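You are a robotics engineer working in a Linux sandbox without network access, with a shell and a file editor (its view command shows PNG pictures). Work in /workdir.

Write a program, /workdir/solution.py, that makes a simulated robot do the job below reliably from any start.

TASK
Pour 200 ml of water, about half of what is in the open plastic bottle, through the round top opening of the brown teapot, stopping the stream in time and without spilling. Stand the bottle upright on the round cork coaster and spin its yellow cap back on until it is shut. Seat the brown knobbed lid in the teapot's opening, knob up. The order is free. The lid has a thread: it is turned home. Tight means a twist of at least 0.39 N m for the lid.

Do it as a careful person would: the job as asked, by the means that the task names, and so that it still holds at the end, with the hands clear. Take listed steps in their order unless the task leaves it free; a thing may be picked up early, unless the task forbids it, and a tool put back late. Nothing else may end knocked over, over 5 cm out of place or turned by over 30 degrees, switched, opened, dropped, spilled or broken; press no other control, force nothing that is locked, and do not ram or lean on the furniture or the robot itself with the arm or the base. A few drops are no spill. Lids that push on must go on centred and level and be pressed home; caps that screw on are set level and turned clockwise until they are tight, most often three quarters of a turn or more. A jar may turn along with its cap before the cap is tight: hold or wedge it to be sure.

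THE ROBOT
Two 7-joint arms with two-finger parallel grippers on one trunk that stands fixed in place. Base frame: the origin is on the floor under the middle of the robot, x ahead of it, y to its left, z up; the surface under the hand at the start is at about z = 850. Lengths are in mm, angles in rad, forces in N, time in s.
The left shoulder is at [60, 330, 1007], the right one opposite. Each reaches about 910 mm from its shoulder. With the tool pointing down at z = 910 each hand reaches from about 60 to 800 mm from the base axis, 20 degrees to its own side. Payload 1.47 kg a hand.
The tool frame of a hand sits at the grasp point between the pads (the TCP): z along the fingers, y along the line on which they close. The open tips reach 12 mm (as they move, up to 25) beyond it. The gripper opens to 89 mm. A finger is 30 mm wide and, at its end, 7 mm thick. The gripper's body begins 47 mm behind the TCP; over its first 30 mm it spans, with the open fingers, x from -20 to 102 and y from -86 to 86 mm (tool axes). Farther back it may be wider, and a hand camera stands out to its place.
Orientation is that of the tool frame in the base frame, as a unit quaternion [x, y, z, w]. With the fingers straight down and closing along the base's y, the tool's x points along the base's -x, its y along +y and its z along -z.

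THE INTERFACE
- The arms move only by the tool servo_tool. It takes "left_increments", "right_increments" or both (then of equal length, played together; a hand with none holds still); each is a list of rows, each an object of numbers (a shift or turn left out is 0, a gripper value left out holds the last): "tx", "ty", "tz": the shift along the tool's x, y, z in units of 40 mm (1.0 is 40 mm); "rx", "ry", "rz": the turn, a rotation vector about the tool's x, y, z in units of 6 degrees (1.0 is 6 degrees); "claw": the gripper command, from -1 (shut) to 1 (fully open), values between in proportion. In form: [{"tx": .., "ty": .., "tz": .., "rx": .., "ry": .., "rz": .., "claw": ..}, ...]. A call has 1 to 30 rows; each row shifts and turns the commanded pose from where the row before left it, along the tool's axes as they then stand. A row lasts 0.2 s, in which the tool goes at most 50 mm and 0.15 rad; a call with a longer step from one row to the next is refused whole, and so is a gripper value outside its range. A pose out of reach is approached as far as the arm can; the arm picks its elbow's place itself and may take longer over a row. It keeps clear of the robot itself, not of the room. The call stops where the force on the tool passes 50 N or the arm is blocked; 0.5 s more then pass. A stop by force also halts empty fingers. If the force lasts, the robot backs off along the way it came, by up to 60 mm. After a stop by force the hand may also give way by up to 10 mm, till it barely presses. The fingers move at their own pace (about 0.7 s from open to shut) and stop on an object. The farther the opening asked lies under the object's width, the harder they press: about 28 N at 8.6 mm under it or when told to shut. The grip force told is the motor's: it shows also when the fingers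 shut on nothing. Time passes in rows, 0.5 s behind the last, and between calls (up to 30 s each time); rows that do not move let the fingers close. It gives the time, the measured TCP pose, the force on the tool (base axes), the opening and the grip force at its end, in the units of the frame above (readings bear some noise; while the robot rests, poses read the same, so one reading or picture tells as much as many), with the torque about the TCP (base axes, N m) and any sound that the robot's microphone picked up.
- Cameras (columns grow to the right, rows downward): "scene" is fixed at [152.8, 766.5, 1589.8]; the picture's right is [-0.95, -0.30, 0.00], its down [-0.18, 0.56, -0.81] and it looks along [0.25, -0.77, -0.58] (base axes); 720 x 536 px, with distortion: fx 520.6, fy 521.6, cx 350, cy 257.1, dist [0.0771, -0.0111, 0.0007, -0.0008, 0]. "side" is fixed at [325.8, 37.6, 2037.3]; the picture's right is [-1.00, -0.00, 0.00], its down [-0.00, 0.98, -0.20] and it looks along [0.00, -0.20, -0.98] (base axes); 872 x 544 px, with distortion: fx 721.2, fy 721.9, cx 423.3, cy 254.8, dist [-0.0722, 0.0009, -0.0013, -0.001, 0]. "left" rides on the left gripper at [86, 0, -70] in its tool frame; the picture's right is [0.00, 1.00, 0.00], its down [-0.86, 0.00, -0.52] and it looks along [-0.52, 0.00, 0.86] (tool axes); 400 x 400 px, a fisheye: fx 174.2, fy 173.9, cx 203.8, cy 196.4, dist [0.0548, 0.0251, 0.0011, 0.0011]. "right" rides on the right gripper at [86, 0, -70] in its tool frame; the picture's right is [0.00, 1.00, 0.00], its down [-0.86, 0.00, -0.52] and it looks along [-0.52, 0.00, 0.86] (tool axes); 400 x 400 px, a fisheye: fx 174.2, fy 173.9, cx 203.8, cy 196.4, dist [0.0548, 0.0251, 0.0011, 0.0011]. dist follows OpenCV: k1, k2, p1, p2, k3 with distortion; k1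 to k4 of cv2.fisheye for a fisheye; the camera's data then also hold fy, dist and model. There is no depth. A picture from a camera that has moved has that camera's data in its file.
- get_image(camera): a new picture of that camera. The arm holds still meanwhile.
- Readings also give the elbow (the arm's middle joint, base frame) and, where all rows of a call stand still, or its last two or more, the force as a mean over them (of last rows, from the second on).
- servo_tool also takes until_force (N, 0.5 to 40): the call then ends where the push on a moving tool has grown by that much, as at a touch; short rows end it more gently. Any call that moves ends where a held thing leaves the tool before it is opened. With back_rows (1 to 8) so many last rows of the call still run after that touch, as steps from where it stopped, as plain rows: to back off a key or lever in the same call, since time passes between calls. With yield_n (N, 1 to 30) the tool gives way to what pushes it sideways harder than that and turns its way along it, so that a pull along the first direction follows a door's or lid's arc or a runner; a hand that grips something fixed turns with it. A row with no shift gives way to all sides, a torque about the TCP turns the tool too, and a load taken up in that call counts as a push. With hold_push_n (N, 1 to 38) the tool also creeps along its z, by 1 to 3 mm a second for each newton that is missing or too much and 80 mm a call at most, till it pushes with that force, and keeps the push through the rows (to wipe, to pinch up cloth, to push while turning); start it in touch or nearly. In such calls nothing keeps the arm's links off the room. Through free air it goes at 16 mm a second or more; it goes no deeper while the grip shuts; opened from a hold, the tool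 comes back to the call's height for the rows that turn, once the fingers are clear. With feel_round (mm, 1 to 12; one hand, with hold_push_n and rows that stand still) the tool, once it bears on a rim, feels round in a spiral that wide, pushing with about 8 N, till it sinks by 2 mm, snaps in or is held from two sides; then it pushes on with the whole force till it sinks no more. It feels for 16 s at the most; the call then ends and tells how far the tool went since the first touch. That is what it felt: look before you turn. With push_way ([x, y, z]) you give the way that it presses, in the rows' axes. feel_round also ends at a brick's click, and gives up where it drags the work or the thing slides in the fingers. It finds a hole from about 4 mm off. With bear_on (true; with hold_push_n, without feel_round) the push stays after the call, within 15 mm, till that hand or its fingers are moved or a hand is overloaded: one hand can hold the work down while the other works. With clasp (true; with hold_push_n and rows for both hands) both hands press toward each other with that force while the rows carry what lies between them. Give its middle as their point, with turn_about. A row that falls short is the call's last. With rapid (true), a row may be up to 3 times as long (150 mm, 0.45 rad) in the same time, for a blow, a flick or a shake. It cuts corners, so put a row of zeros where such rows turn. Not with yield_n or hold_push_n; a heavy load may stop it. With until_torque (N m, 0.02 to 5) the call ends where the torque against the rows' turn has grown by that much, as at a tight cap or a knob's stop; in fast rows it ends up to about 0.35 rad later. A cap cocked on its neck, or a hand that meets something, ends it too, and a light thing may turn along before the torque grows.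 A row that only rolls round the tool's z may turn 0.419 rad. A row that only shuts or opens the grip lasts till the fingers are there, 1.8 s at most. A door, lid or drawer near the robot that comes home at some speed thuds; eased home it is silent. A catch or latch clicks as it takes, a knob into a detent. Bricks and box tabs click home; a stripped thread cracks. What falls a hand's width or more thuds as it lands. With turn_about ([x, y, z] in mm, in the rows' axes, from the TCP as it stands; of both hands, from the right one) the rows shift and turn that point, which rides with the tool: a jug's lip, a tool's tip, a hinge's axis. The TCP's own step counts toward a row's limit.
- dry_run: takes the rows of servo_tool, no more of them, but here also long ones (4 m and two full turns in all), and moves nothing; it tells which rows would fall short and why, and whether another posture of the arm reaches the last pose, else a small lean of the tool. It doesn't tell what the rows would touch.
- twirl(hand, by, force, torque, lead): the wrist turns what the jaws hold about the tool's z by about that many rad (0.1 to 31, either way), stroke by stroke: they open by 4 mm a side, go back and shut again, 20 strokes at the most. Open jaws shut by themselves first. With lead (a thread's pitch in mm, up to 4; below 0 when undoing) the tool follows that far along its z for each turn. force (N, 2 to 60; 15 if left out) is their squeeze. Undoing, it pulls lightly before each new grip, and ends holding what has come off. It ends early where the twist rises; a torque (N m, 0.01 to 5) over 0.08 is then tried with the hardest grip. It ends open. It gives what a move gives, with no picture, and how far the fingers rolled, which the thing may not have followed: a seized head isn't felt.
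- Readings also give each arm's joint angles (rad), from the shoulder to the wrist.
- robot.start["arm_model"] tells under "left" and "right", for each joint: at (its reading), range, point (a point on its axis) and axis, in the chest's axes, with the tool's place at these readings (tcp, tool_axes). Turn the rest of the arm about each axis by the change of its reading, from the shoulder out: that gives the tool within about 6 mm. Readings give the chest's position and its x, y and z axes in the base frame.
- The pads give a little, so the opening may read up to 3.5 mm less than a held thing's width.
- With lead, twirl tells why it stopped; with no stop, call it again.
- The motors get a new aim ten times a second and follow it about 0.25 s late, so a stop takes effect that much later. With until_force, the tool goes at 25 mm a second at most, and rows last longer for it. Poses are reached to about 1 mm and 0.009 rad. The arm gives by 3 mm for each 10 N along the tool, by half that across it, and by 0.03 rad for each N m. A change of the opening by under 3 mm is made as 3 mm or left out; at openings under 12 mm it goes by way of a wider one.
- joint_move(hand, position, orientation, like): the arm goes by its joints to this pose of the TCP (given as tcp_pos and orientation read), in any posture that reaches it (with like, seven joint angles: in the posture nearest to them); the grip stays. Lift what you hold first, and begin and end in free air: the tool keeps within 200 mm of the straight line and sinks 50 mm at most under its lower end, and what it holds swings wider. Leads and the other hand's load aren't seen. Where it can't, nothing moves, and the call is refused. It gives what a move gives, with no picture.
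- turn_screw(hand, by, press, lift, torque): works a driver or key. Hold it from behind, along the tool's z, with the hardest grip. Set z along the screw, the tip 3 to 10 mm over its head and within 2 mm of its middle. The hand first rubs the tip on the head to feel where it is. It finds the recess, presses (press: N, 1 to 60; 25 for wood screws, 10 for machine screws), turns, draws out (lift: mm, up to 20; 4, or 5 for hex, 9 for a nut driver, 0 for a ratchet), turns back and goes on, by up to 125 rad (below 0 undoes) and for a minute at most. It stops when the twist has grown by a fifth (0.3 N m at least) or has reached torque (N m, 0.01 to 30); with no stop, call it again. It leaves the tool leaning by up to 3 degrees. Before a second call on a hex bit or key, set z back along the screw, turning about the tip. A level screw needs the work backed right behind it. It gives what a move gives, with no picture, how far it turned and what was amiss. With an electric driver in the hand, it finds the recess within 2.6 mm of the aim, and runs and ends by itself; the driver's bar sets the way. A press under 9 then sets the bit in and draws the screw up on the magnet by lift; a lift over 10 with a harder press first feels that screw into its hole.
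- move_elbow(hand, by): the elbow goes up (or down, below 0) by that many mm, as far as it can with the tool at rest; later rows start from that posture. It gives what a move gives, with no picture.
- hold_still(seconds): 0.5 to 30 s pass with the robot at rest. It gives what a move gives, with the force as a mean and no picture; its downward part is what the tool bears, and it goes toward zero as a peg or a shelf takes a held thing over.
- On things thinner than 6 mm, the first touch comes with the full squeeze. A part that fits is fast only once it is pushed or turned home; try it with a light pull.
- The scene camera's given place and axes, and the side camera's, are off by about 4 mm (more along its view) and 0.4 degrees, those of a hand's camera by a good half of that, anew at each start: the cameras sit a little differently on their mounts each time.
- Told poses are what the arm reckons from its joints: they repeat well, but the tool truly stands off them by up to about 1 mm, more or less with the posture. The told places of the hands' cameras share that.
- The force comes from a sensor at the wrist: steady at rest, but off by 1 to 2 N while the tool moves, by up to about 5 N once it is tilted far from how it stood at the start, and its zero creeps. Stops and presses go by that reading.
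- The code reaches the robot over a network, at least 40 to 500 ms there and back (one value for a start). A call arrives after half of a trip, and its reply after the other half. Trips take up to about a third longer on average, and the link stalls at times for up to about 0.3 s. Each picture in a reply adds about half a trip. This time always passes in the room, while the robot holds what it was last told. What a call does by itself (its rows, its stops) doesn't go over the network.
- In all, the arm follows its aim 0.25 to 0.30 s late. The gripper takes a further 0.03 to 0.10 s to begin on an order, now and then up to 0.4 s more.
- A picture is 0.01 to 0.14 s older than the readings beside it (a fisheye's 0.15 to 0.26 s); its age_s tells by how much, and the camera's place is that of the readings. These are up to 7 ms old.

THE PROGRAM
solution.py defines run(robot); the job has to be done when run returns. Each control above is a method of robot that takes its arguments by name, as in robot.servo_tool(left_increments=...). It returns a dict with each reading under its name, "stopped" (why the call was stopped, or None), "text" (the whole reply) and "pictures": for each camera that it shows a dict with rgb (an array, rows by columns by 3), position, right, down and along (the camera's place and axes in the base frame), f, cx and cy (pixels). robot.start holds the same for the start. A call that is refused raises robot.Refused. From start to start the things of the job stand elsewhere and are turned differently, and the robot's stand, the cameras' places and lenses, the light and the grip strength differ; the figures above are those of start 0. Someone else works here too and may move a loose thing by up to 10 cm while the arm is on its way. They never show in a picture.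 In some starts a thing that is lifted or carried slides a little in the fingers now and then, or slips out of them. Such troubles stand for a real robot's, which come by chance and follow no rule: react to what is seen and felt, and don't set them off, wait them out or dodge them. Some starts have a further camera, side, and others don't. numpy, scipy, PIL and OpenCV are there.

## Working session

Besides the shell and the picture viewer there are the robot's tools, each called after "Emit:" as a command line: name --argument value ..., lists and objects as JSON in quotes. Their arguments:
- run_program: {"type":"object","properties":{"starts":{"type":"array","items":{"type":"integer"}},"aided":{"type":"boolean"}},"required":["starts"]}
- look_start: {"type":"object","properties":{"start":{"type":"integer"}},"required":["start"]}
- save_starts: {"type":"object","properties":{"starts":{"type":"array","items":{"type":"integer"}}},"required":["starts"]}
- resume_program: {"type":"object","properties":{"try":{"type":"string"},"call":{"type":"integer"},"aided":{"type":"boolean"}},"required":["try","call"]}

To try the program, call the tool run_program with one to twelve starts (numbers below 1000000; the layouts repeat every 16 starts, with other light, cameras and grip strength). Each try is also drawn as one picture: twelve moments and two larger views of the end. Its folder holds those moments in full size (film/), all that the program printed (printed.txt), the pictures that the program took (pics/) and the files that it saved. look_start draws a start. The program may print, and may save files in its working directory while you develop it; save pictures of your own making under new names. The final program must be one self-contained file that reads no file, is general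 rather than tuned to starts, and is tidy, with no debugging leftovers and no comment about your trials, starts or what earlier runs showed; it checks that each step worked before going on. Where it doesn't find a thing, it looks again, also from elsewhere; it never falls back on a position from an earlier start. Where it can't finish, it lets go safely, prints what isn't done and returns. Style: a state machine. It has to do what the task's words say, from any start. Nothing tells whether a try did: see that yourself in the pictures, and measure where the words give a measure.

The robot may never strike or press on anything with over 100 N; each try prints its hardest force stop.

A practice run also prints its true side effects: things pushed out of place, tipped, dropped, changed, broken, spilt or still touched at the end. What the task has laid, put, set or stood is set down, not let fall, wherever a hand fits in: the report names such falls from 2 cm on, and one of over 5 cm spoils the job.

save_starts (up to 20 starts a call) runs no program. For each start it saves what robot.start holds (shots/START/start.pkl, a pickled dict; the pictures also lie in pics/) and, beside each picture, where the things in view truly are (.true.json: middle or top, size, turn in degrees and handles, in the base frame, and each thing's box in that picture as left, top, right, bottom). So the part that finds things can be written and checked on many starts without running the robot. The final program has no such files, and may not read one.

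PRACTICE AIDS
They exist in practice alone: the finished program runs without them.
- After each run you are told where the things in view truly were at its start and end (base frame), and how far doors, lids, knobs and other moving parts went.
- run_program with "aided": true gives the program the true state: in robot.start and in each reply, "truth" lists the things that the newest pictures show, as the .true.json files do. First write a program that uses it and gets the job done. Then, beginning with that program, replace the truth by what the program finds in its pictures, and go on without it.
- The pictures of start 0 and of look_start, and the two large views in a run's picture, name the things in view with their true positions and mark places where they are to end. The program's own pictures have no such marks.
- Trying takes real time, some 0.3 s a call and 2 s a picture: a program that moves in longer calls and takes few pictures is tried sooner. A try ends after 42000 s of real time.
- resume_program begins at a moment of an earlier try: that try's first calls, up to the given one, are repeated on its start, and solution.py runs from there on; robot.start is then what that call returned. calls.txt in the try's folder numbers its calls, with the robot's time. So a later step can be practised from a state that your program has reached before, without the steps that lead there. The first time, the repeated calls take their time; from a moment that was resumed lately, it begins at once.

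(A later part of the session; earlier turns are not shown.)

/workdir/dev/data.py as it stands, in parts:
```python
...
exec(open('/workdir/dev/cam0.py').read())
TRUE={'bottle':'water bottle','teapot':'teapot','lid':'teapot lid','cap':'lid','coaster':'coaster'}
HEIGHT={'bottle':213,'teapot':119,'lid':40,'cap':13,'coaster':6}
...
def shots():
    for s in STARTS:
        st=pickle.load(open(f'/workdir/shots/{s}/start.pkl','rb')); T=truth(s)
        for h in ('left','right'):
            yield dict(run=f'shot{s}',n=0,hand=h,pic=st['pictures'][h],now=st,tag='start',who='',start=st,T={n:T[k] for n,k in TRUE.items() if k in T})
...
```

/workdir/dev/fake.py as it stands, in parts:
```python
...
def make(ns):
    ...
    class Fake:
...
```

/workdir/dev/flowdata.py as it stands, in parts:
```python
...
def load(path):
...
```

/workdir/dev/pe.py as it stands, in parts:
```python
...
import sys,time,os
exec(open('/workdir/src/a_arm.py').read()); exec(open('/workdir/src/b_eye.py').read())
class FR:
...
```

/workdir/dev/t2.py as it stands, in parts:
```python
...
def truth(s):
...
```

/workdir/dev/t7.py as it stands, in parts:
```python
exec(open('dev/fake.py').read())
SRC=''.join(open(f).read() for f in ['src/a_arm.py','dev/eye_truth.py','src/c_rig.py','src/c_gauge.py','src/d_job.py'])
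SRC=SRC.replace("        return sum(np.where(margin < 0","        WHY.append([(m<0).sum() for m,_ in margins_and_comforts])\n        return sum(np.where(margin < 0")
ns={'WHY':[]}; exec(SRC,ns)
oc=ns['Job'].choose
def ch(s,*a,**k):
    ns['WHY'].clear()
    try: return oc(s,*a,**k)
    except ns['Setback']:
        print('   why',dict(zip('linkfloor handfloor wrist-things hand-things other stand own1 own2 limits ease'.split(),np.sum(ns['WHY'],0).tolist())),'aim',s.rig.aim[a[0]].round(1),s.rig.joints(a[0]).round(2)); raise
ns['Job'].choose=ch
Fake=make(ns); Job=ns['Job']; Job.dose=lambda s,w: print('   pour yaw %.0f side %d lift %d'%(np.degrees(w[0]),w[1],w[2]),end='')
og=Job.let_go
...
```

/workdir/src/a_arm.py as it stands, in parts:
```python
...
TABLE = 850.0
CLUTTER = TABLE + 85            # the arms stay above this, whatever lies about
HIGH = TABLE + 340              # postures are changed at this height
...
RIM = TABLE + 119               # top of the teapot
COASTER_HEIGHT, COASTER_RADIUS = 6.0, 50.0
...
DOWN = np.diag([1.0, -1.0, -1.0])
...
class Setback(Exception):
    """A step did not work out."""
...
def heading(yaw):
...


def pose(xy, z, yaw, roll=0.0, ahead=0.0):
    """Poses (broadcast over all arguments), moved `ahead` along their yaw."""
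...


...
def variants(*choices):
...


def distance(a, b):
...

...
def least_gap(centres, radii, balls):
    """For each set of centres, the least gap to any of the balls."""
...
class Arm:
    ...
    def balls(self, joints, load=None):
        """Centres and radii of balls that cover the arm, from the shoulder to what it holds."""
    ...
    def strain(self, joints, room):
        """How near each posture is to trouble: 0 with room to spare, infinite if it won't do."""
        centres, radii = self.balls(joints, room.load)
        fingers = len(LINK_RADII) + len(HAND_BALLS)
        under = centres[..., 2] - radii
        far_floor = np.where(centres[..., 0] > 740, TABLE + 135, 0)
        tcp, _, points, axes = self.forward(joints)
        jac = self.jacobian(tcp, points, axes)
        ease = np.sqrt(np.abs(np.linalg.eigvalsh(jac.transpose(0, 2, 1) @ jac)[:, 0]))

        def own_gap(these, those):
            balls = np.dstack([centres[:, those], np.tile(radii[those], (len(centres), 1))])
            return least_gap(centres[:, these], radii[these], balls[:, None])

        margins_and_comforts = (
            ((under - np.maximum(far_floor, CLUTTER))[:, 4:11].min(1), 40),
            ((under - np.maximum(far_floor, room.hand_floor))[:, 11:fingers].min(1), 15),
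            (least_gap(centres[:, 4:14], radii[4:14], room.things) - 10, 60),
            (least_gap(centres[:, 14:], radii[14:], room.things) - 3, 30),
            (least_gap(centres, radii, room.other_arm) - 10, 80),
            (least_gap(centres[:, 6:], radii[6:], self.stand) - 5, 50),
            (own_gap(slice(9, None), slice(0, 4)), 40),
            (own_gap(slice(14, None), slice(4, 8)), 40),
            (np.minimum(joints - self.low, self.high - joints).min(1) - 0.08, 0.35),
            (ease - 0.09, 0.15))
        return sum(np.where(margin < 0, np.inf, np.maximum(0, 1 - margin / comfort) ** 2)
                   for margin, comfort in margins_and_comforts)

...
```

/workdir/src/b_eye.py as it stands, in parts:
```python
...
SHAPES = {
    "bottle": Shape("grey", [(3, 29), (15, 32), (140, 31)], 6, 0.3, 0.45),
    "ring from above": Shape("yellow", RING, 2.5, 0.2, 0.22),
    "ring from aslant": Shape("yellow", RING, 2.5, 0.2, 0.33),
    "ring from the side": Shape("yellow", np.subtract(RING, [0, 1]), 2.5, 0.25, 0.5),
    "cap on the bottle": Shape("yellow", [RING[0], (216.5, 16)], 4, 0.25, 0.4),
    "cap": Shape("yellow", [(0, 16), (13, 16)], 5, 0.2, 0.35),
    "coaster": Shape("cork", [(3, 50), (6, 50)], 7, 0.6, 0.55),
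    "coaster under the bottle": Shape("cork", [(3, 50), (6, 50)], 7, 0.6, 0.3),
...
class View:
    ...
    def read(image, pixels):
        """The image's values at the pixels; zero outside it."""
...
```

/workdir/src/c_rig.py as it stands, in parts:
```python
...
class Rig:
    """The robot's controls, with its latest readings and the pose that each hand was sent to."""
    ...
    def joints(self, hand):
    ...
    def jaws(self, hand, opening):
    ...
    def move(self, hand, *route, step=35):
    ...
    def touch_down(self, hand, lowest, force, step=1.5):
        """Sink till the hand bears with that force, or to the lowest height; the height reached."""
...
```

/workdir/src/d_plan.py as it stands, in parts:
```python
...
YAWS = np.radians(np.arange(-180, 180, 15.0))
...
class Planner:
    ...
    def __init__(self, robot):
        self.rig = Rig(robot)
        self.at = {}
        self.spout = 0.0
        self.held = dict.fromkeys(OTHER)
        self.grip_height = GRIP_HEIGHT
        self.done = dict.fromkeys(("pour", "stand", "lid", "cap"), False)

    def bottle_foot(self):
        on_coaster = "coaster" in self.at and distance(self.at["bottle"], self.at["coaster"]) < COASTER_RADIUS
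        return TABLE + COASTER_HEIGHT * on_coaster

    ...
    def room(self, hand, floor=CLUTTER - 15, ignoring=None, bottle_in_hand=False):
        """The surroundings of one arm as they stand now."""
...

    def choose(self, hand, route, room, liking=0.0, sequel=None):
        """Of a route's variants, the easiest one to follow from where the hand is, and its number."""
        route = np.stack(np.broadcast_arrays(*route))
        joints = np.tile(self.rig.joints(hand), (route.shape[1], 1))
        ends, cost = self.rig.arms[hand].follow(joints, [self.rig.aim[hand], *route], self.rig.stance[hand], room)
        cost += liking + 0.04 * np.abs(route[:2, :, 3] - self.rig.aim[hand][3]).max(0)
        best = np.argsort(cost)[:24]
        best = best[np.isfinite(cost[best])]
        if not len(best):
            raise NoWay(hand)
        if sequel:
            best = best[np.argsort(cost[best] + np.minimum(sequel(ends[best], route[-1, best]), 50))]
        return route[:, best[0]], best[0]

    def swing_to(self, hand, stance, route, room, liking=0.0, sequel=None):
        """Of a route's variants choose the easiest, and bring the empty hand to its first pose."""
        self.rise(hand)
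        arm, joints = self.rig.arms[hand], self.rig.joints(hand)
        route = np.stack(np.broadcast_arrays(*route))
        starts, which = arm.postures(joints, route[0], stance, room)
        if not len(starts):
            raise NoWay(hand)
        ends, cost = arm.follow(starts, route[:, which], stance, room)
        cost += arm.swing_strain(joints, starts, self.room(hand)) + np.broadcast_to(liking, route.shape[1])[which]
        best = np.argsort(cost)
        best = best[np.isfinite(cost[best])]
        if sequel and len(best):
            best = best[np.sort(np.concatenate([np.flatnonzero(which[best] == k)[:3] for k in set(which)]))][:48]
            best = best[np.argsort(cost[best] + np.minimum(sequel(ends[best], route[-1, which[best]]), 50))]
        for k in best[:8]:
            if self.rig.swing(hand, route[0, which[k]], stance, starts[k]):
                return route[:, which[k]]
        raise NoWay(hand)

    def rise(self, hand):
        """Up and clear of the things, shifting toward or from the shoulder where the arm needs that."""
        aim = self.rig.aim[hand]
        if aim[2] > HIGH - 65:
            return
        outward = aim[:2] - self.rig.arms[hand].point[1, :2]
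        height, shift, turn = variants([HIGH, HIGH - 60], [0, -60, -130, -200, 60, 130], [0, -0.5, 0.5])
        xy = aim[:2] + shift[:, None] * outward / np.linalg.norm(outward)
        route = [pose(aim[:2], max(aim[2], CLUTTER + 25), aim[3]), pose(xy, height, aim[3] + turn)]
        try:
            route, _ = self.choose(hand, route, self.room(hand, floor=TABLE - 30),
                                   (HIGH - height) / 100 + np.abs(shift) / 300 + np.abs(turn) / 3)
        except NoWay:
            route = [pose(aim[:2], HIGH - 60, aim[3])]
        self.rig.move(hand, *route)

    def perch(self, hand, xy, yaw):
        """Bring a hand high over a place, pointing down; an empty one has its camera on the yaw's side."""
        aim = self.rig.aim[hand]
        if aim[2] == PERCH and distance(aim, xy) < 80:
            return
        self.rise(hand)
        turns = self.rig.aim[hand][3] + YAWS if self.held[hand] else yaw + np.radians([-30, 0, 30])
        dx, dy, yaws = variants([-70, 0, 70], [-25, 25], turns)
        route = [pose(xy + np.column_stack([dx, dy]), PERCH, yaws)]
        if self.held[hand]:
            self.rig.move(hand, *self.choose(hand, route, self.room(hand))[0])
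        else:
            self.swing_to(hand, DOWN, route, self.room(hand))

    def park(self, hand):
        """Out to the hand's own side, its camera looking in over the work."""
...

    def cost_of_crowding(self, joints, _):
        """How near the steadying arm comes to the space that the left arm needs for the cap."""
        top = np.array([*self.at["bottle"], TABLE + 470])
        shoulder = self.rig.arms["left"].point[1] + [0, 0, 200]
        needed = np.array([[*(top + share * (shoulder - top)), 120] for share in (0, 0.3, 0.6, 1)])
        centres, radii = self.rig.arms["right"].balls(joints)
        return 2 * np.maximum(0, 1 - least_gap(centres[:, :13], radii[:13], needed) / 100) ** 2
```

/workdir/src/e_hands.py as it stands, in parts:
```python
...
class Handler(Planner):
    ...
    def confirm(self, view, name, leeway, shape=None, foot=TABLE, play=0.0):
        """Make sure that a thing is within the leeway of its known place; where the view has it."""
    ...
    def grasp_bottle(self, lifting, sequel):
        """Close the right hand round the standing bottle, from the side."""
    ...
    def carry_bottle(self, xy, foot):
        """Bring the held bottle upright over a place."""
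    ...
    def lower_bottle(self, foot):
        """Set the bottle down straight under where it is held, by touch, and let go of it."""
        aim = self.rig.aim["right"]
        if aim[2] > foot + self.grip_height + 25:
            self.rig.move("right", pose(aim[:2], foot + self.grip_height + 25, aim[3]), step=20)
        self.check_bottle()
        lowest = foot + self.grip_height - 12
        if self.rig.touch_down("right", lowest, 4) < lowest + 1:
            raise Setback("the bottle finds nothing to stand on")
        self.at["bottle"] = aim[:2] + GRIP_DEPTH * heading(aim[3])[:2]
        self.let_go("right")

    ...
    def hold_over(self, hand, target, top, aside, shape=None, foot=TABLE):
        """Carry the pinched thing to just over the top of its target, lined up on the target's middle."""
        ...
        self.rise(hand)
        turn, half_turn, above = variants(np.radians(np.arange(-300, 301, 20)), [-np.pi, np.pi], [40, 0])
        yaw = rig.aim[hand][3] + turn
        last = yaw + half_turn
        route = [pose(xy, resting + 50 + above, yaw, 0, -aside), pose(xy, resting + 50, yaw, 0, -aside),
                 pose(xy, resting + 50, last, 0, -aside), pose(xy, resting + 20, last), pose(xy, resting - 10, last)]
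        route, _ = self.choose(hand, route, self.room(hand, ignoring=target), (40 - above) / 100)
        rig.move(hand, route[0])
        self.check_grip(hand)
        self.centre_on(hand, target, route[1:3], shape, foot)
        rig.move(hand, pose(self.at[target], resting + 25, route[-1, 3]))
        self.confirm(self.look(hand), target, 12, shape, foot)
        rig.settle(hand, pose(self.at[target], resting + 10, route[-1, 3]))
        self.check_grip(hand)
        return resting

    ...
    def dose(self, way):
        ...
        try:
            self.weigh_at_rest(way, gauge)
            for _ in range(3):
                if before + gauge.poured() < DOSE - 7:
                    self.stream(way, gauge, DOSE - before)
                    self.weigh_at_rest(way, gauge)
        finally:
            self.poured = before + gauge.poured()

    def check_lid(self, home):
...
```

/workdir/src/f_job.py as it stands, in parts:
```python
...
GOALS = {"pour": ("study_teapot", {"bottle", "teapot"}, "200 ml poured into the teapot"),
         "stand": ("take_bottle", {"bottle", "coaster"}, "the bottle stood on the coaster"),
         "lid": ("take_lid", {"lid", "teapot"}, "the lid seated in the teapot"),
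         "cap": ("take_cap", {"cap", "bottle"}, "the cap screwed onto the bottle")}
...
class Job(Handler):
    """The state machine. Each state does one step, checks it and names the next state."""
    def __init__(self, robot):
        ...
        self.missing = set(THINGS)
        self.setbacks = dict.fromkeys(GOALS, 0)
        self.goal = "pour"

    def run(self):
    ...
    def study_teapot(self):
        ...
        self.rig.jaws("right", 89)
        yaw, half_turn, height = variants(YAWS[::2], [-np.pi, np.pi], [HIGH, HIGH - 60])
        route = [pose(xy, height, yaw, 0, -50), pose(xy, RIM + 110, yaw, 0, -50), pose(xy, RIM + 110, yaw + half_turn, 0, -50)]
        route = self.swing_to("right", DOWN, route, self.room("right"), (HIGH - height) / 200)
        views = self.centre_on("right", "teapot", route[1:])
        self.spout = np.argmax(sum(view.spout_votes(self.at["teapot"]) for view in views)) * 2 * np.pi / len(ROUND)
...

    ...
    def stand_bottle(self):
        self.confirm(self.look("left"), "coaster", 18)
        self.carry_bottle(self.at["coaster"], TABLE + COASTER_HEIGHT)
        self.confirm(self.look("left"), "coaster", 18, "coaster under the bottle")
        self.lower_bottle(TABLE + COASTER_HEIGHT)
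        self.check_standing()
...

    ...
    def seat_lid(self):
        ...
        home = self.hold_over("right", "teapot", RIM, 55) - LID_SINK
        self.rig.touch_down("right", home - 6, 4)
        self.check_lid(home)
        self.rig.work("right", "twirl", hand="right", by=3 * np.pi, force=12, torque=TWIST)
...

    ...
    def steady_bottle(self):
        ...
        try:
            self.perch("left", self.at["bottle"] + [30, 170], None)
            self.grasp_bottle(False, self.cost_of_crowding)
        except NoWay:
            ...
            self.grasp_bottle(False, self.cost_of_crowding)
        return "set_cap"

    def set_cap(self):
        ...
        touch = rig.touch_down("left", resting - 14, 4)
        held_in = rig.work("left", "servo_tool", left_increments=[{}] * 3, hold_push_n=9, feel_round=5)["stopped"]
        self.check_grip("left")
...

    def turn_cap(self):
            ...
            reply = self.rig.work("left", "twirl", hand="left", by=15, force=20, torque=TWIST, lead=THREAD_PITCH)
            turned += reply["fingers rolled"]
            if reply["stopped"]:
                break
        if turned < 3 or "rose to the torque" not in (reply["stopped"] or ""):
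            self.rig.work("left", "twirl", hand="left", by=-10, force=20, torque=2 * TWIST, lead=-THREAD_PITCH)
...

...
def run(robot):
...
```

```bash
cd /workdir && python3 - <<'E'
def sub(f,*pairs):
    s=open(f).read()
    for a,b in pairs:
        assert s.count(a)==1,(f,a,s.count(a)); s=s.replace(a,b)
    open(f,'w').write(s)
sub('src/d_plan.py',
 ("max(aim[2], CLUTTER + 25)","max(aim[2], CLUTTER) + 25"),
 ('''        self.done = dict.fromkeys(("pour", "stand", "lid", "cap"), False)
''','''        self.done = dict.fromkeys(("pour", "stand", "lid", "cap"), False)
        self.setbacks = dict.fromkeys(self.done, 0)
        self.goal = "pour"
        self.random = np.random.default_rng(0)
'''),
 ('''    def choose(self, hand''','''    def whim(self, count):
        """Random costs that grow with the setbacks, so that a new attempt takes another way."""
        return self.random.uniform(0, 0.5 * self.setbacks[self.goal], count)

    def choose(self, hand'''),
 ("cost += liking + 0.04 *","cost += liking + self.whim(len(cost)) + 0.04 *"),
 ("self.room(hand)) + np.broadcast_to(liking, route.shape[1])[which]","self.room(hand)) + (liking + self.whim(route.shape[1]))[which]"))
sub('src/e_hands.py',
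 ("self.grip_height - 12","self.grip_height - 15"),
 ('''        self.confirm(self.look(hand), target, 12, shape, foot)
''',''))
sub('src/f_job.py',
 ('''        self.setbacks = dict.fromkeys(GOALS, 0)
        self.goal = "pour"
''',''),
 ('''        self.confirm(self.look("left"), "coaster", 18)
        self.carry_bottle(self.at["coaster"], TABLE + COASTER_HEIGHT)
        self.confirm(self.look("left"), "coaster", 18, "coaster under the bottle")
''','''        for _ in range(3):
            self.carry_bottle(self.at["coaster"], TABLE + COASTER_HEIGHT)
            place, match = self.look("left").find("coaster", self.at["coaster"], 120, TABLE)
            if match < SHAPES["coaster"].enough or distance(place, self.at["coaster"]) < 15:
                break
            self.at["coaster"] = place[:2]
'''),
 ('''        self.rig.touch_down("right", home - 6, 4)
''','''        self.confirm(self.look("right"), "teapot", 14, "side of the teapot")
        if self.rig.touch_down("right", home - 8, 4) < home - 7:
            raise Setback("the lid finds nothing to rest on")
'''))
sub('src/b_eye.py',('7, 0.6, 0.55),','7, 0.6, 0.6),'))
E
cat > dev/t9.py <<'E'
# planner test: kinematic stand-in, true places, layouts shaken about
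exec(open('dev/fake.py').read())
import os, traceback, io, contextlib
from multiprocessing import Pool
SRC=''.join(open(f).read() for f in sorted(glob.glob('src/*.py')))
SRC=SRC.replace("        return sum(np.where(margin < 0","        WHY.append([(m<0).sum() for m,_ in margins_and_comforts])\n        return sum(np.where(margin < 0")
ns={'WHY':[]}; exec(SRC,ns); Job,Rig,pose,heading=ns['Job'],ns['Rig'],ns['pose'],ns['heading']; Fake=make(ns)
TRUE={'bottle':'water bottle','teapot':'teapot','lid':'teapot lid','cap':'lid','coaster':'coaster'}
W={}
class V:
    def find(s,name,near,reach,foot,play=0):
        n='bottle' if 'ring' in name or name=='cap on the bottle' else 'coaster' if 'coaster' in name else 'teapot' if 'teapot' in name else name
        if W['fail'] and W['rng'].random()<W['fail']: return np.append(near,foot),0.
        return np.append(W[n],foot),1.
    def hide_neck(s,xy): pass
    def spout_votes(s,xy): return ns['ROUND']@heading(W['spout'])
class E:
    def __init__(s,rig): pass
    def look(s,h,held): return V()
    def height_of_grip(s,v,n): return W['gh']
ns['Eye']=E; ns['search']=lambda v,n,t,l:(W[n].copy(),1.,0.)
def td(s,h,low,force,step=1.5):
    j=W['job']; up=0 if force==8 else {'bottle':15,'lid':8 if force==4 else 7,'cap':14 if force==4 else 8}[j.held[h]]
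    s.move(h,pose(s.aim[h][:2],low+up,s.aim[h][3])); return s.place(h)[2]
Rig.touch_down=td
def work(s,h,c,/,**k):
    if c=='servo_tool': s.move(h,s.aim[h]-[0,0,6.4,0,0])
    else: s.jaws(h,45)
    return {'stopped':'rose to the torque','fingers rolled':4}
Rig.work=work
def dose(s,w): s.poured=200; W['info']+=' yaw %.0f side %d lift %d'%(np.degrees(w[0]),w[1],w[2])
Job.dose=dose
ol=Job.let_go
def lg(s,h):
    if s.held[h]=='bottle': W['bottle']=s.rig.place(h)[:2]+5*heading(s.rig.aim[h][3])[:2]
    ol(s,h)
Job.let_go=lg
oi=ns['NoWay'].__init__
def ni(s,h):
    oi(s,h); who=[f.name for f in traceback.extract_stack() if f.filename=='<string>'][1:]
    j=W['job']; W['info']+='\n      noway %s %s aim %s q %s %s'%(h,'/'.join(who),j.rig.aim[h].round(1),j.rig.joints(h).round(2),{k:v for k,v in zip('linkfloor handfloor wrist-things hand-things other stand own1 own2 limits ease'.split(),np.sum(ns['WHY'][-25:],0).tolist()) if v})
ns['NoWay'].__init__=ni
def one(a):
    s,k=a; rng=np.random.default_rng(1000*s+k); T=truth(s); W.clear(); W.update(info='',rng=rng,fail=float(os.environ.get('FAIL',0)),gh=105+(k>0)*rng.uniform(-3,13))
    for n,t in TRUE.items(): W[n]=np.array(T[t]['centre'][:2],float)+rng.normal(0,float(os.environ.get('SD',4)),2)*(k>0)
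    W['spout']=np.radians(T['teapot']['yaw']+180+(k>0)*rng.normal(0,4)); W['teapot']-=3.5*heading(W['spout'])[:2]
    if k>0 and rng.random()<.5:
        for _ in range(50):
            p=W['lid']+rng.uniform(40,100)*heading(rng.uniform(0,6.3))[:2]
            if p[0]>190 and ns['distance'](p,W['teapot'])>150 and ns['distance'](p,W['bottle'])>100: W['lid']=p; break
    f=Fake(pickle.load(open(f'shots/{s}/start.pkl','rb')),T); t=time.time(); j=W['job']=Job(f); out=io.StringIO()
    with contextlib.redirect_stdout(out): j.run()
    return '%s start %d(%d)/%d %.0fs sim %.0f %s %s %s'%('ok ' if all(j.done.values()) else 'BAD',s,s%16,k,time.time()-t,f.clock,sum(j.setbacks.values()) or '',W['info'],out.getvalue().replace('poured about 200 ml','').replace('\n',' | '))
if __name__=='__main__':
    jobs=eval(sys.argv[1])
    with Pool(2) as P:
        for r in P.imap(one,jobs): print(r,flush=True)
E
export OMP_NUM_THREADS=1 OPENBLAS_NUM_THREADS=1; python3 dev/t9.py "[(s,0) for s in range(16)]"
```

```text
ok  start 0(0)/0 7s sim 170   yaw 110 side 1 lift 0  | 
ok  start 1(1)/0 8s sim 171   yaw 125 side 1 lift 0  | 
ok  start 2(2)/0 7s sim 170   yaw 125 side 1 lift 0  | 
ok  start 3(3)/0 9s sim 170   yaw 90 side 1 lift 0  | 
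ok  start 4(4)/0 8s sim 167   yaw 70 side 1 lift 0  | 
ok  start 5(5)/0 8s sim 174   yaw 95 side 1 lift 0  | 
BAD start 6(6)/0 8s sim 158 4 
      noway right study_teapot/swing_to aim [ 347.3 -181.  1268.6    3.1    0. ] q [ 1.24 -0.35 -0.5   1.42 -0.18  2.02 -2.46] {'linkfloor': 4, 'handfloor': 4, 'hand-things': 4, 'own2': 283, 'limits': 1317, 'ease': 813}
      noway right study_teapot/swing_to aim [ 347.3 -181.  1268.6    3.1    0. ] q [ 1.24 -0.35 -0.5   1.42 -0.18  2.02 -2.46] {'linkfloor': 5, 'handfloor': 5, 'own2': 202, 'limits': 1931, 'ease': 1518}
      noway right study_teapot/swing_to aim [ 330.   -95.  1290.     3.7    0. ] q [ 1.38 -0.14 -0.55  1.18 -0.08  2.08 -2.87] {'linkfloor': 5, 'handfloor': 5, 'stand': 1, 'own2': 146, 'limits': 2005, 'ease': 1775}
      noway right study_teapot/swing_to aim [ 400.  -520.  1290.    -1.6    0. ] q [ 0.02  0.01 -0.53  1.05  0.    2.09  1.06] {'linkfloor': 5, 'handfloor': 5, 'stand': 1, 'own2': 292, 'limits': 2249, 'ease': 1795} study_teapot: the right arm has no clear way there | study_teapot: the right arm has no clear way there | study_teapot: the right arm has no clear way there | study_teapot: the right arm has no clear way there | poured about 0 ml | NOT DONE: 200 ml poured into the teapot | 
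ok  start 7(7)/0 7s sim 168   yaw 75 side 1 lift 0  | 
ok  start 8(8)/0 8s sim 167   yaw 100 side 1 lift 0  | 
ok  start 9(9)/0 7s sim 166   yaw 90 side 1 lift 0  | 
ok  start 10(10)/0 7s sim 170   yaw 120 side 1 lift 0  | 
ok  start 11(11)/0 7s sim 166   yaw 90 side 1 lift 0  | 
BAD start 12(12)/0 8s sim 159 4 
      noway right study_teapot/swing_to aim [ 269.2 -173.1 1296.3   -3.1    0. ] q [ 0.92 -0.41 -0.15  1.42 -0.07  2.13 -2.4 ] {'linkfloor': 3, 'handfloor': 3, 'wrist-things': 1, 'hand-things': 5, 'other': 1, 'own2': 287, 'limits': 1303, 'ease': 814}
      noway right study_teapot/swing_to aim [ 269.2 -173.1 1296.3   -3.1    0. ] q [ 0.92 -0.41 -0.15  1.42 -0.07  2.13 -2.4 ] {'linkfloor': 3, 'handfloor': 3, 'own2': 205, 'limits': 1889, 'ease': 1528}
      noway right study_teapot/swing_to aim [ 330.   -95.  1290.     2.6    0. ] q [ 0.82 -0.11 -0.09  1.18 -0.01  2.07 -1.89] {'linkfloor': 3, 'handfloor': 3, 'stand': 1, 'own2': 149, 'limits': 1936, 'ease': 1664}
      noway right study_teapot/swing_to aim [ 400.  -520.  1290.    -1.6    0. ] q [ 0.02  0.01 -0.53  1.05  0.    2.09  1.06] {'linkfloor': 2, 'handfloor': 2, 'own2': 212, 'limits': 1888, 'ease': 1555} study_teapot: the right arm has no clear way there | study_teapot: the right arm has no clear way there | study_teapot: the right arm has no clear way there | study_teapot: the right arm has no clear way there | poured about 0 ml | NOT DONE: 200 ml poured into the teapot | 
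ok  start 13(13)/0 7s sim 167   yaw 30 side 1 lift 0  | 
ok  start 14(14)/0 7s sim 170   yaw 95 side 1 lift 0  | 
ok  start 15(15)/0 7s sim 168   yaw 30 side 1 lift 0  | 
```

```bash
cd /workdir && cat > dev/sub.py <<'E'
def sub(f,*pairs):
    s=open('/workdir/'+f).read()
    for a,b in pairs:
        assert s.count(a)==1,(f,a,s.count(a)); s=s.replace(a,b)
    open('/workdir/'+f,'w').write(s)
E
python3 - <<'E'
exec(open('/workdir/dev/sub.py').read())
sub('src/d_plan.py',
 ('''        outward = aim[:2] - self.rig.arms[hand].point[1, :2]
''',''),
 ('''[0, -60, -130, -200, 60, 130], [0, -0.5, 0.5])
        xy = aim[:2] + shift[:, None] * outward / np.linalg.norm(outward)
''','''[0, 60, 130, 200, -60, -130], [0, -0.5, 0.5])
        xy = self.drawn_in(hand, aim[:2], shift)
'''),
 ('''    def rise(self, hand):''','''    def drawn_in(self, hand, xy, shifts):
        """The place, moved toward the hand's shoulder by each of the shifts."""
        inward = self.rig.arms[hand].point[1, :2] - xy
        return xy + shifts[:, None] * inward / np.linalg.norm(inward)

    def rise(self, hand):'''))
sub('src/f_job.py',
 ('''        yaw, half_turn, height = variants(YAWS[::2], [-np.pi, np.pi], [HIGH, HIGH - 60])
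        route = [pose(xy, height, yaw, 0, -50), pose(xy, RIM + 110, yaw, 0, -50), pose(xy, RIM + 110, yaw + half_turn, 0, -50)]
        route = self.swing_to("right", DOWN, route, self.room("right"), (HIGH - height) / 200)
''','''        yaw, half_turn, shift = variants(YAWS[::2], [-np.pi, np.pi], [0, 160])
        route = [pose(self.drawn_in("right", xy, shift), HIGH, yaw),
                 pose(xy, RIM + 95, yaw, 0, -50), pose(xy, RIM + 95, yaw + half_turn, 0, -50)]
        route = self.swing_to("right", DOWN, route, self.room("right"), shift / 800)
'''))
E
export OMP_NUM_THREADS=1 OPENBLAS_NUM_THREADS=1; python3 dev/t9.py "[(s,1) for s in list(range(16))+list(range(100,140))]" | cut -c1-330
```

```text
ok  start 0(0)/1 7s sim 168   yaw 25 side 1 lift 0  | 
ok  start 1(1)/1 8s sim 171   yaw 125 side 1 lift 0  | 
ok  start 2(2)/1 7s sim 171   yaw 135 side 1 lift 0  | 
ok  start 3(3)/1 8s sim 169   yaw 90 side 1 lift 0  | 
ok  start 4(4)/1 7s sim 169   yaw 90 side 1 lift 0  | 
ok  start 5(5)/1 7s sim 180   yaw 100 side 1 lift 0  | 
ok  start 6(6)/1 7s sim 170   yaw 105 side 1 lift 36  | 
ok  start 7(7)/1 7s sim 168   yaw 85 side 1 lift 0  | 
ok  start 8(8)/1 8s sim 168   yaw 100 side 1 lift 0  | 
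ok  start 9(9)/1 7s sim 168   yaw 90 side 1 lift 0  | 
ok  start 10(10)/1 7s sim 170   yaw 125 side 1 lift 0  | 
ok  start 11(11)/1 7s sim 165   yaw 85 side 1 lift 0  | 
ok  start 12(12)/1 8s sim 203 2 
      noway right take_bottle/grasp_bottle/swing_to/rise/choose aim [ 661.9 -131.8 1064.    -1.6    0. ] q [ 0.42  0.68 -0.21  0.81  0.13  1.66  1.84] {'linkfloor': 9, 'handfloor': 8, 'hand-things': 5, 'own2': 238, 'limits': 1161, 'ease': 604}
      noway right recover/rise/choose aim [ 643.2 -139.8 1116.1   -1.6    0. ] q [ 0.32  0.95 -0.15  0.14  0.14  2.05  1.86] {'linkfloor': 9, 'handfloor': 8, 'hand-things': 2, 'own2': 238, 'limits': 1161, 'ease': 640}
      noway right take_bottle/grasp_bottle/swing_to/rise/choose aim [ 686.9 -225.1 1064.     2.1    0. ] q [ 0.23  0.69 -0.14  0.79  0.09  1.67 -1.96] {'linkfloor': 11, 'handfloor': 10, 'hand-things': 1, 'stand': 2, 'own2': 112, 'limits': 938, 'ease': 647}
      noway right recover/rise/choose aim [ 662.  -230.2 1112.6    2.1   -0. ] q [ 0.23  0.61 -0.14  0.77  0.08  1.75 -1.97] {'linkfloor': 11, 'handfloor': 10, 'hand-things': 1, 'stand': 2, 'own2': 112, 'limits': 930, 'ease': 643} yaw 0 side -1 lift 0 take_bottle: the right hand fell short of its aim | take_bottle: the right han
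ok  start 13(13)/1 8s sim 167   yaw 40 side 1 lift 0  | 
ok  start 14(14)/1 7s sim 169   yaw 85 side 1 lift 0  | 
ok  start 15(15)/1 7s sim 168   yaw 30 side 1 lift 0  | 
ok  start 100(4)/1 7s sim 167   yaw 70 side 1 lift 0  | 
ok  start 101(5)/1 7s sim 174   yaw 90 side 1 lift 0  | 
ok  start 102(6)/1 7s sim 173   yaw 105 side 1 lift 0  | 
ok  start 103(7)/1 7s sim 168   yaw 75 side 1 lift 0  | 
ok  start 104(8)/1 8s sim 168   yaw 100 side 1 lift 0  | 
ok  start 105(9)/1 7s sim 167   yaw 90 side 1 lift 0  | 
ok  start 106(10)/1 7s sim 169   yaw 125 side 1 lift 0  | 
ok  start 107(11)/1 7s sim 166   yaw 85 side 1 lift 0  | 
ok  start 108(12)/1 7s sim 170   yaw 0 side -1 lift 0  | 
ok  start 109(13)/1 8s sim 167   yaw 30 side 1 lift 0  | 
ok  start 110(14)/1 7s sim 169   yaw 85 side 1 lift 0  | 
ok  start 111(15)/1 7s sim 168   yaw 30 side 1 lift 0  | 
ok  start 112(0)/1 7s sim 169   yaw 25 side 1 lift 0  | 
ok  start 113(1)/1 8s sim 195 1  yaw 0 side -1 lift 0
      noway right stand_bottle/carry_bottle/choose aim [ 503.9 -309.8 1109.     0.     0. ] q [ 0.6  -0.79 -0.57  2.67 -2.55  0.39  2.21] {'other': 23, 'limits': 11, 'ease': 4} stand_bottle: the right arm has no clear way there |  | 
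ok  start 114(2)/1 7s sim 171   yaw 125 side 1 lift 0  | 
ok  start 115(3)/1 8s sim 170   yaw 90 side 1 lift 0  | 
ok  start 116(4)/1 7s sim 167   yaw 80 side 1 lift 0  | 
ok  start 117(5)/1 7s sim 171   yaw 90 side 1 lift 0  | 
ok  start 118(6)/1 9s sim 211 3 
      noway right take_bottle/grasp_bottle/swing_to/rise/choose aim [ 681.2 -189.4 1064.    -1.6    0. ] q [ 0.37  0.71 -0.33  0.76  0.21  1.69  1.71] {'linkfloor': 10, 'handfloor': 9, 'wrist-things': 1, 'hand-things': 5, 'stand': 1, 'own2': 224, 'limits': 1139, 'ease': 687}
      noway right recover/rise/choose aim [ 663.4 -199.1 1118.8   -1.6    0. ] q [ 0.28  0.79 -0.25  0.45  0.19  1.91  1.74] {'linkfloor': 10, 'handfloor': 9, 'wrist-things': 1, 'hand-things': 2, 'stand': 1, 'own2': 224, 'limits': 1139, 'ease': 687}
      noway right take_bottle/grasp_bottle/swing_to/rise/choose aim [ 681.2 -189.4 1064.    -1.6    0. ] q [ 0.55  1.29 -2.3   0.69  1.98  2.24  1.46] {'linkfloor': 10, 'handfloor': 9, 'wrist-things': 1, 'hand-things': 1, 'stand': 2, 'own2': 170, 'limits': 1206, 'ease': 863}
      noway right recover/rise/choose aim [ 644.7 -179.4 1115.8   -1.6    0. ] q [ 0.21  0.93 -2.53 -0.04  2.56  2.17  1.82] {'linkfloor': 10, 'handfloor': 9, 'wrist-things': 1, 'hand-things': 1, 'stand': 2, 'own2': 170, 'limits': 1206, 'ease': 883} yaw 105 side 1 lift 0 take_bottle: the right hand fell short of its aim | recove
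BAD start 119(7)/1 10s sim 258 4  yaw -50 side -1 lift 0
      noway right stand_bottle/carry_bottle/choose aim [ 3.838e+02 -2.523e+02  1.109e+03 -9.000e-01  0.000e+00] q [ 1.27 -0.46 -0.17  2.56 -1.29  1.89  2.19] {'linkfloor': 3, 'other': 99, 'own2': 18, 'limits': 37, 'ease': 77}
      noway right stand_bottle/carry_bottle/choose aim [3.454e+02 9.460e+01 1.109e+03 5.000e-01 0.000e+00] q [ 1.5  -0.39 -0.29  2.49 -2.04  0.82  2.19] {'other': 110, 'stand': 9, 'limits': 78, 'ease': 16}
      noway right stand_bottle/carry_bottle/choose aim [ 349.7   92.1 1109.     1.6    0. ] q [ 1.44 -0.4  -0.66  2.42  1.76  0.68 -2.23] {'other': 78, 'stand': 12, 'limits': 67, 'ease': 29}
      noway right stand_bottle/carry_bottle/choose aim [ 348.4   92.3 1109.     1.3    0. ] q [ 0.33 -0.46  0.47  2.51  2.2   0.73 -2.2 ] {'other': 75, 'stand': 7, 'limits': 71, 'ease': 29} stand_bottle: the right arm has no clear way there | stand_bottle: the right arm has no clear way there | stand_bottle: the right arm has no
ok  start 120(8)/1 8s sim 169   yaw 100 side 1 lift 0  | 
ok  start 121(9)/1 7s sim 166   yaw 90 side 1 lift 0  | 
ok  start 122(10)/1 7s sim 169   yaw 125 side 1 lift 0  | 
ok  start 123(11)/1 7s sim 166   yaw 100 side 1 lift 0  | 
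ok  start 124(12)/1 7s sim 170   yaw -15 side -1 lift 0  | 
ok  start 125(13)/1 8s sim 168   yaw 30 side 1 lift 0  | 
ok  start 126(14)/1 7s sim 169   yaw 95 side 1 lift 0  | 
ok  start 127(15)/1 7s sim 171   yaw 30 side 1 lift 0  | 
ok  start 128(0)/1 7s sim 169   yaw 25 side 1 lift 0  | 
BAD start 129(1)/1 10s sim 257 4  yaw 0 side -1 lift 0
      noway right stand_bottle/carry_bottle/choose aim [ 508.2 -305.3 1109.     0.     0. ] q [ 0.57 -0.75 -0.53  2.66 -2.57  0.39  2.27] {'other': 27, 'limits': 11, 'ease': 4}
      noway right stand_bottle/carry_bottle/choose aim [ 4.780e+02 -9.700e+00  1.109e+03 -1.000e+00  0.000e+00] q [ 1.09  0.57  0.04  1.36 -1.21  2.08  2.07] {'other': 40, 'stand': 3, 'limits': 22, 'ease': 16}
      noway right stand_bottle/carry_bottle/choose aim [ 4.762e+02 -1.150e+01  1.109e+03 -5.000e-01  0.000e+00] q [ 0.79  0.13  0.37  1.99 -1.43  1.61  2.12] {'linkfloor': 1, 'other': 38, 'stand': 3, 'limits': 24, 'ease': 13}
      noway right stand_bottle/carry_bottle/choose aim [ 4.762e+02 -1.150e+01  1.109e+03 -5.000e-01  0.000e+00] q [ 0.3   0.19  0.91  1.99 -1.5   1.7   2.13] {'linkfloor': 1, 'other': 37, 'stand': 4, 'limits': 25, 'ease': 12} stand_bottle: the right arm has no clear way there | stand_bottle: the right arm has no clear way there 
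ok  start 130(2)/1 7s sim 172   yaw -95 side -1 lift 0  | 
ok  start 131(3)/1 8s sim 169   yaw 90 side 1 lift 0  | 
ok  start 132(4)/1 7s sim 167   yaw 70 side 1 lift 0  | 
ok  start 133(5)/1 7s sim 174   yaw 90 side 1 lift 0  | 
ok  start 134(6)/1 9s sim 209 3 
      noway right take_bottle/grasp_bottle/swing_to/rise/choose aim [ 681.4 -179.1 1064.    -1.6    0. ] q [ 0.36  0.73 -0.3   0.73  0.2   1.7   1.74] {'linkfloor': 5, 'handfloor': 5, 'hand-things': 4, 'own2': 231, 'limits': 1146, 'ease': 665}
      noway right recover/rise/choose aim [ 660.7 -184.9 1115.    -1.6    0. ] q [ 0.26  0.9  -0.16  0.23  0.14  2.    1.78] {'linkfloor': 5, 'handfloor': 5, 'hand-things': 1, 'own2': 231, 'limits': 1146, 'ease': 665}
      noway right take_bottle/grasp_bottle/swing_to/rise/choose aim [ 681.4 -179.1 1064.    -1.6    0. ] q [ 0.55  1.27 -2.29  0.65  1.99  2.23  1.5 ] {'linkfloor': 5, 'handfloor': 5, 'stand': 1, 'own2': 176, 'limits': 1213, 'ease': 834} yaw 105 side 1 lift 0 take_bottle: the right hand fell short of its aim | recover: the right
ok  start 135(7)/1 7s sim 169   yaw 75 side 1 lift 0  | 
ok  start 136(8)/1 8s sim 169   yaw 100 side 1 lift 0  | 
ok  start 137(9)/1 7s sim 166   yaw 90 side 1 lift 0  | 
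ok  start 138(10)/1 7s sim 168   yaw 120 side 1 lift 0  | 
ok  start 139(11)/1 7s sim 166   yaw 90 side 1 lift 0  | 
```

```bash
cd /workdir && python3 - <<'E'
exec(open('/workdir/dev/sub.py').read())
s=open('/workdir/src/d_plan.py').read()
sub('src/d_plan.py',
 ('''        height, shift, turn = variants([HIGH, HIGH - 60], [0, 60, 130, 200, -60, -130], [0, -0.5, 0.5])
''','''        straight, height, shift, turn = variants([25, 0], [HIGH, HIGH - 60], [0, 60, 130, 200, -60, -130], [0, -0.5, 0.5])
'''),
 ("max(aim[2], CLUTTER) + 25","np.maximum(aim[2] + straight, CLUTTER + 25)"),
 ("(HIGH - height) / 100 + np.abs(shift)","(HIGH - height) / 100 - straight / 25 + np.abs(shift)"),
 ('''            self.swing_to(hand, DOWN, route, self.room(hand))
''','''            work = [[x, y, TABLE + 230, 110] for x in (220, 380) for y in range(-400, 401, 160)]
            self.swing_to(hand, DOWN, route, self.room(hand), sequel=self.cost_of_crowding(hand, work))
'''),
 (s[s.index('    def cost_of_crowding'):],'''    def cost_of_crowding(self, hand, space):
        """A cost for how near an arm's links come to a space (balls) that the other arm needs."""
        def cost(joints, _):
            centres, radii = self.rig.arms[hand].balls(joints)
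            return 2 * np.maximum(0, 1 - least_gap(centres[:, 2:13], radii[2:13], np.array(space)) / 100) ** 2
        return cost


'''))
s=open('/workdir/src/f_job.py').read()
sub('src/f_job.py',
 (s[s.index('        try:\n            self.perch("left", self.at["bottle"]'):s.index('        return "set_cap"')],'''        top, shoulder = np.append(self.at["bottle"], TABLE + 470), self.rig.arms["left"].point[1] + [0, 0, 200]
        crowding = self.cost_of_crowding("right", [[*point, 120] for point in np.linspace(top, shoulder, 4)])
        try:
            self.perch("left", self.at["bottle"] + [30, 170], None)
            self.grasp_bottle(False, crowding)
        except NoWay:
            self.park("left")
            self.grasp_bottle(False, crowding)
'''))
E
export OMP_NUM_THREADS=1 OPENBLAS_NUM_THREADS=1; python3 dev/t9.py "[(s,1) for s in list(range(16))+list(range(100,140))]+[(s,2) for s in list(range(16))+list(range(100,140))]" > /tmp/t9.txt; grep -c "^ok" /tmp/t9.txt; grep -v "^ok.* [0-9]*   yaw.*| $" /tmp/t9.txt | cut -c1-330; grep -o "yaw [-0-9]* side [-0-9]* lift [0-9]*" /tmp/t9.txt | awk '{print $4,$6}' | sort | uniq -c
```

```text
109
ok  start 113(1)/1 8s sim 195 1  yaw 0 side -1 lift 0
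      noway right stand_bottle/carry_bottle/choose aim [ 503.9 -309.8 1109.     0.     0. ] q [ 0.6  -0.79 -0.57  2.67 -2.55  0.39  2.21] {'other': 25, 'limits': 11, 'ease': 5} stand_bottle: the right arm has no clear way there |  | 
ok  start 1(1)/2 10s sim 222 2  yaw 0 side -1 lift 0
      noway right stand_bottle/carry_bottle/choose aim [ 507.9 -320.2 1109.     0.     0. ] q [ 0.61 -0.79 -0.61  2.65 -2.59  0.38  2.22] {'other': 24, 'limits': 11, 'ease': 5}
      noway right stand_bottle/carry_bottle/choose aim [ 4.681e+02  8.000e-01  1.109e+03 -5.000e-01  0.000e+00] q [ 0.8   0.16  0.39  1.96 -1.43  1.65  2.12] {'linkfloor': 1, 'other': 40, 'stand': 2, 'limits': 19, 'ease': 17} stand_bottle: the right arm has no clear way there | stand_bottle: the right arm has no clear way there 
BAD start 6(6)/2 10s sim 161 4 
      noway right study_teapot/swing_to aim [ 347.3 -181.  1268.6    3.1    0. ] q [ 1.24 -0.35 -0.5   1.42 -0.18  2.02 -2.46] {'linkfloor': 7, 'handfloor': 7, 'hand-things': 9, 'own2': 217, 'limits': 1115, 'ease': 716}
      noway right study_teapot/swing_to aim [ 347.3 -181.  1268.6    3.1    0. ] q [ 1.24 -0.35 -0.5   1.42 -0.18  2.02 -2.46] {'linkfloor': 6, 'handfloor': 6, 'own2': 81, 'limits': 905, 'ease': 853}
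      noway right study_teapot/swing_to aim [ 330.   -95.  1290.     2.6    0. ] q [ 1.18 -0.12 -0.39  1.18 -0.05  2.07 -1.85] {'linkfloor': 7, 'handfloor': 7, 'stand': 1, 'own2': 161, 'limits': 1179, 'ease': 886}
      noway right study_teapot/swing_to aim [ 2.60e+02 -5.20e+02  1.29e+03 -1.00e+00  0.00e+00] q [ 0.39 -0.54 -0.57  1.4  -0.34  2.18  0.73] {'linkfloor': 6, 'handfloor': 6, 'own2': 226, 'limits': 1122, 'ease': 751} study_teapot: the right arm has no clear way there | study_teapot: the right arm has no clear way there | study_t
BAD start 118(6)/2 10s sim 161 4 
      noway right study_teapot/swing_to aim [ 294.7 -127.2 1297.4    3.1    0. ] q [ 0.72 -0.25 -0.    1.29  0.    2.1  -2.43] {'linkfloor': 8, 'handfloor': 7, 'hand-things': 9, 'own2': 223, 'limits': 1113, 'ease': 722}
      noway right study_teapot/swing_to aim [ 294.7 -127.2 1297.4    3.1    0. ] q [ 0.72 -0.25 -0.    1.29  0.    2.1  -2.43] {'linkfloor': 7, 'handfloor': 6, 'own2': 85, 'limits': 928, 'ease': 867}
      noway right study_teapot/swing_to aim [ 330.   -95.  1290.     2.6    0. ] q [ 0.65 -0.11  0.06  1.18  0.01  2.07 -1.91] {'linkfloor': 8, 'handfloor': 7, 'stand': 1, 'own2': 168, 'limits': 1213, 'ease': 1024}
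      noway right study_teapot/swing_to aim [ 2.60e+02 -5.20e+02  1.29e+03 -1.00e+00  0.00e+00] q [ 0.13 -0.47 -0.48  1.41 -0.25  2.14  0.61] {'linkfloor': 7, 'handfloor': 6, 'own2': 226, 'limits': 1165, 'ease': 896} study_teapot: the right arm has no clear way there | study_teapot: the right arm has no clear way there | study_t
BAD start 134(6)/2 11s sim 189 5 
      noway right study_teapot/swing_to aim [ 286.9 -142.  1302.     3.1    0. ] q [ 0.8  -0.29 -0.07  1.3  -0.02  2.12 -2.42] {'linkfloor': 11, 'handfloor': 9, 'wrist-things': 1, 'hand-things': 10, 'own2': 217, 'limits': 1116, 'ease': 723}
      noway right study_teapot/swing_to aim [ 286.9 -142.  1302.     3.1    0. ] q [ 0.8  -0.29 -0.07  1.3  -0.02  2.12 -2.42] {'linkfloor': 10, 'handfloor': 8, 'wrist-things': 1, 'hand-things': 1, 'own2': 81, 'limits': 927, 'ease': 864}
      noway right study_teapot/swing_to aim [ 330.   -95.  1290.     2.6    0. ] q [ 0.7  -0.11  0.02  1.18  0.    2.07 -1.9 ] {'linkfloor': 11, 'handfloor': 9, 'wrist-things': 1, 'hand-things': 1, 'stand': 1, 'own2': 161, 'limits': 1218, 'ease': 1013}
      noway right study_teapot/swing_to aim [ 2.60e+02 -5.20e+02  1.29e+03 -1.00e+00  0.00e+00] q [ 0.13 -0.47 -0.47  1.41 -0.25  2.14  0.61] {'linkfloor': 10, 'handfloor': 8, 'wrist-things': 1, 'hand-things': 1, 'own2': 224, 'limits': 1164, 'ease': 889}
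      noway right seat_lid/hold_over/choose aim [ 3.741e+02 -1.413e+02  1.190e+03 -5.000e-01  0.000e+00] q [ 0.08 -0.32  0.35  1.69  0.11  1.75  0.96] {'limits': 44, 'ease': 82} study_teapot: the right arm has no clear way there | study_teapot: the right arm has no clear way there | study_teapot: the right arm has no clear way t
      8 -1 0
    100 1 0
      1 1 36
```

```bash
cd /workdir && python3 - <<'E'
exec(open('/workdir/dev/sub.py').read())
sub('src/e_hands.py',
 ('''        turn, half_turn, above = variants(np.radians(np.arange(-300, 301, 20)), [-np.pi, np.pi], [40, 0])
        yaw = rig.aim[hand][3] + turn
        last = yaw + half_turn
        route = [pose(xy, resting + 50 + above, yaw, 0, -aside), pose(xy, resting + 50, yaw, 0, -aside),
                 pose(xy, resting + 50, last, 0, -aside), pose(xy, resting + 20, last), pose(xy, resting - 10, last)]
        route, _ = self.choose(hand, route, self.room(hand, ignoring=target), (40 - above) / 100)
''','''        turn, half_turn, above, shift = variants(np.radians(np.arange(-300, 301, 20)), [-np.pi, np.pi], [40, 0], [0, 50])
        near, yaw = self.drawn_in(hand, xy, shift), rig.aim[hand][3] + turn
        last = yaw + half_turn
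        route = [pose(near, resting + 45 + above, yaw, 0, -aside), pose(near, resting + 45, yaw, 0, -aside),
                 pose(near, resting + 45, last, 0, -aside), pose(xy, resting + 20, last), pose(xy, resting - 10, last)]
        route, _ = self.choose(hand, route, self.room(hand, ignoring=target), (40 - above) / 100 + shift / 40)
'''),
 ("pose(self.at[target], resting + 25, route[-1, 3])","pose(self.at[target], resting + 20, route[-1, 3])"))
sub('src/f_job.py',
 ('''        yaw, half_turn, shift = variants(YAWS[::2], [-np.pi, np.pi], [0, 160])
        route = [pose(self.drawn_in("right", xy, shift), HIGH, yaw),
                 pose(xy, RIM + 95, yaw, 0, -50), pose(xy, RIM + 95, yaw + half_turn, 0, -50)]
        route = self.swing_to("right", DOWN, route, self.room("right"), shift / 800)
''','''        yaw, half_turn, shift = variants(YAWS[::2], [-np.pi, np.pi], [0, 70])
        near = self.drawn_in("right", xy, shift)
        route = [pose(self.drawn_in("right", xy, 2.5 * shift), HIGH, yaw),
                 pose(near, RIM + 100, yaw, 0, -50), pose(near, RIM + 100, yaw + half_turn, 0, -50)]
        route = self.swing_to("right", DOWN, route, self.room("right"), shift / 140)
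'''))
sub('dev/t9.py',("j=W['job']; W['info']+='\\n","j=W['job']; W['info']+='\\n      other aim %s elbow %s coaster %s teapot %s'%(j.rig.aim[ns['OTHER'][h]].round(),j.rig.balls(ns['OTHER'][h])[4].round(),W['coaster'].round(),W['teapot'].round()); W['info']+='\\n"))
E
export OMP_NUM_THREADS=1 OPENBLAS_NUM_THREADS=1; python3 dev/t9.py "[(113,1),(1,2),(6,2),(118,2),(134,2),(134,3),(118,3),(6,3),(12,3),(12,4)]" | cut -c1-300
```

```text
ok  start 113(1)/1 10s sim 195 1  yaw 0 side -1 lift 0
      other aim [ 260.  520. 1290.    2.    0.] elbow [ -39.  399. 1283.   54.] coaster [247. 341.] teapot [ 509. -202.]
      noway right stand_bottle/carry_bottle/choose aim [ 503.9 -309.8 1109.     0.     0. ] q [ 0.6  -0.79 -0.57  2.67 -2.55  0.39  2.21] {'other': 25, 'limits': 11, 'ease': 5} stand_bottle: the right arm has no clear way there |  | 
ok  start 1(1)/2 10s sim 221 2  yaw 0 side -1 lift 0
      other aim [ 260.  520. 1290.    2.    0.] elbow [ -39.  405. 1281.   54.] coaster [234. 336.] teapot [ 513. -209.]
      noway right stand_bottle/carry_bottle/choose aim [ 507.9 -320.2 1109.     0.     0. ] q [ 0.61 -0.79 -0.61  2.65 -2.59  0.38  2.22] {'other': 24, 'limits': 11, 'ease': 5}
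      other aim [ 260.  520. 1290.    2.    0.] elbow [ -39.  405. 1281.   54.] coaster [234. 336.] teapot [ 513. -209.]
      noway right stand_bottle/carry_bottle/choose aim [ 4.681e+02  8.000e-01  1.109e+03 -5.000e-01  0.000e+00] q [ 0.8   0.16  0.39  1.96 -1.43  1.65  2.12] {'linkfloor': 1, 'other': 40, 'stand': 2, 'limits': 19, 'ease': 17} stand_bottle: the right arm has no clear way there | stand_bottle: the rig
ok  start 6(6)/2 8s sim 174   yaw -15 side -1 lift 0  | 
ok  start 118(6)/2 8s sim 172   yaw 25 side 1 lift 0  | 
ok  start 134(6)/2 8s sim 174   yaw 95 side 1 lift 36  | 
ok  start 134(6)/3 8s sim 174   yaw 105 side 1 lift 0  | 
ok  start 118(6)/3 8s sim 172   yaw 30 side 1 lift 0  | 
ok  start 6(6)/3 8s sim 173   yaw 105 side 1 lift 0  | 
ok  start 12(12)/3 8s sim 170   yaw 0 side -1 lift 0  | 
ok  start 12(12)/4 8s sim 169   yaw 0 side -1 lift 0  | 
```

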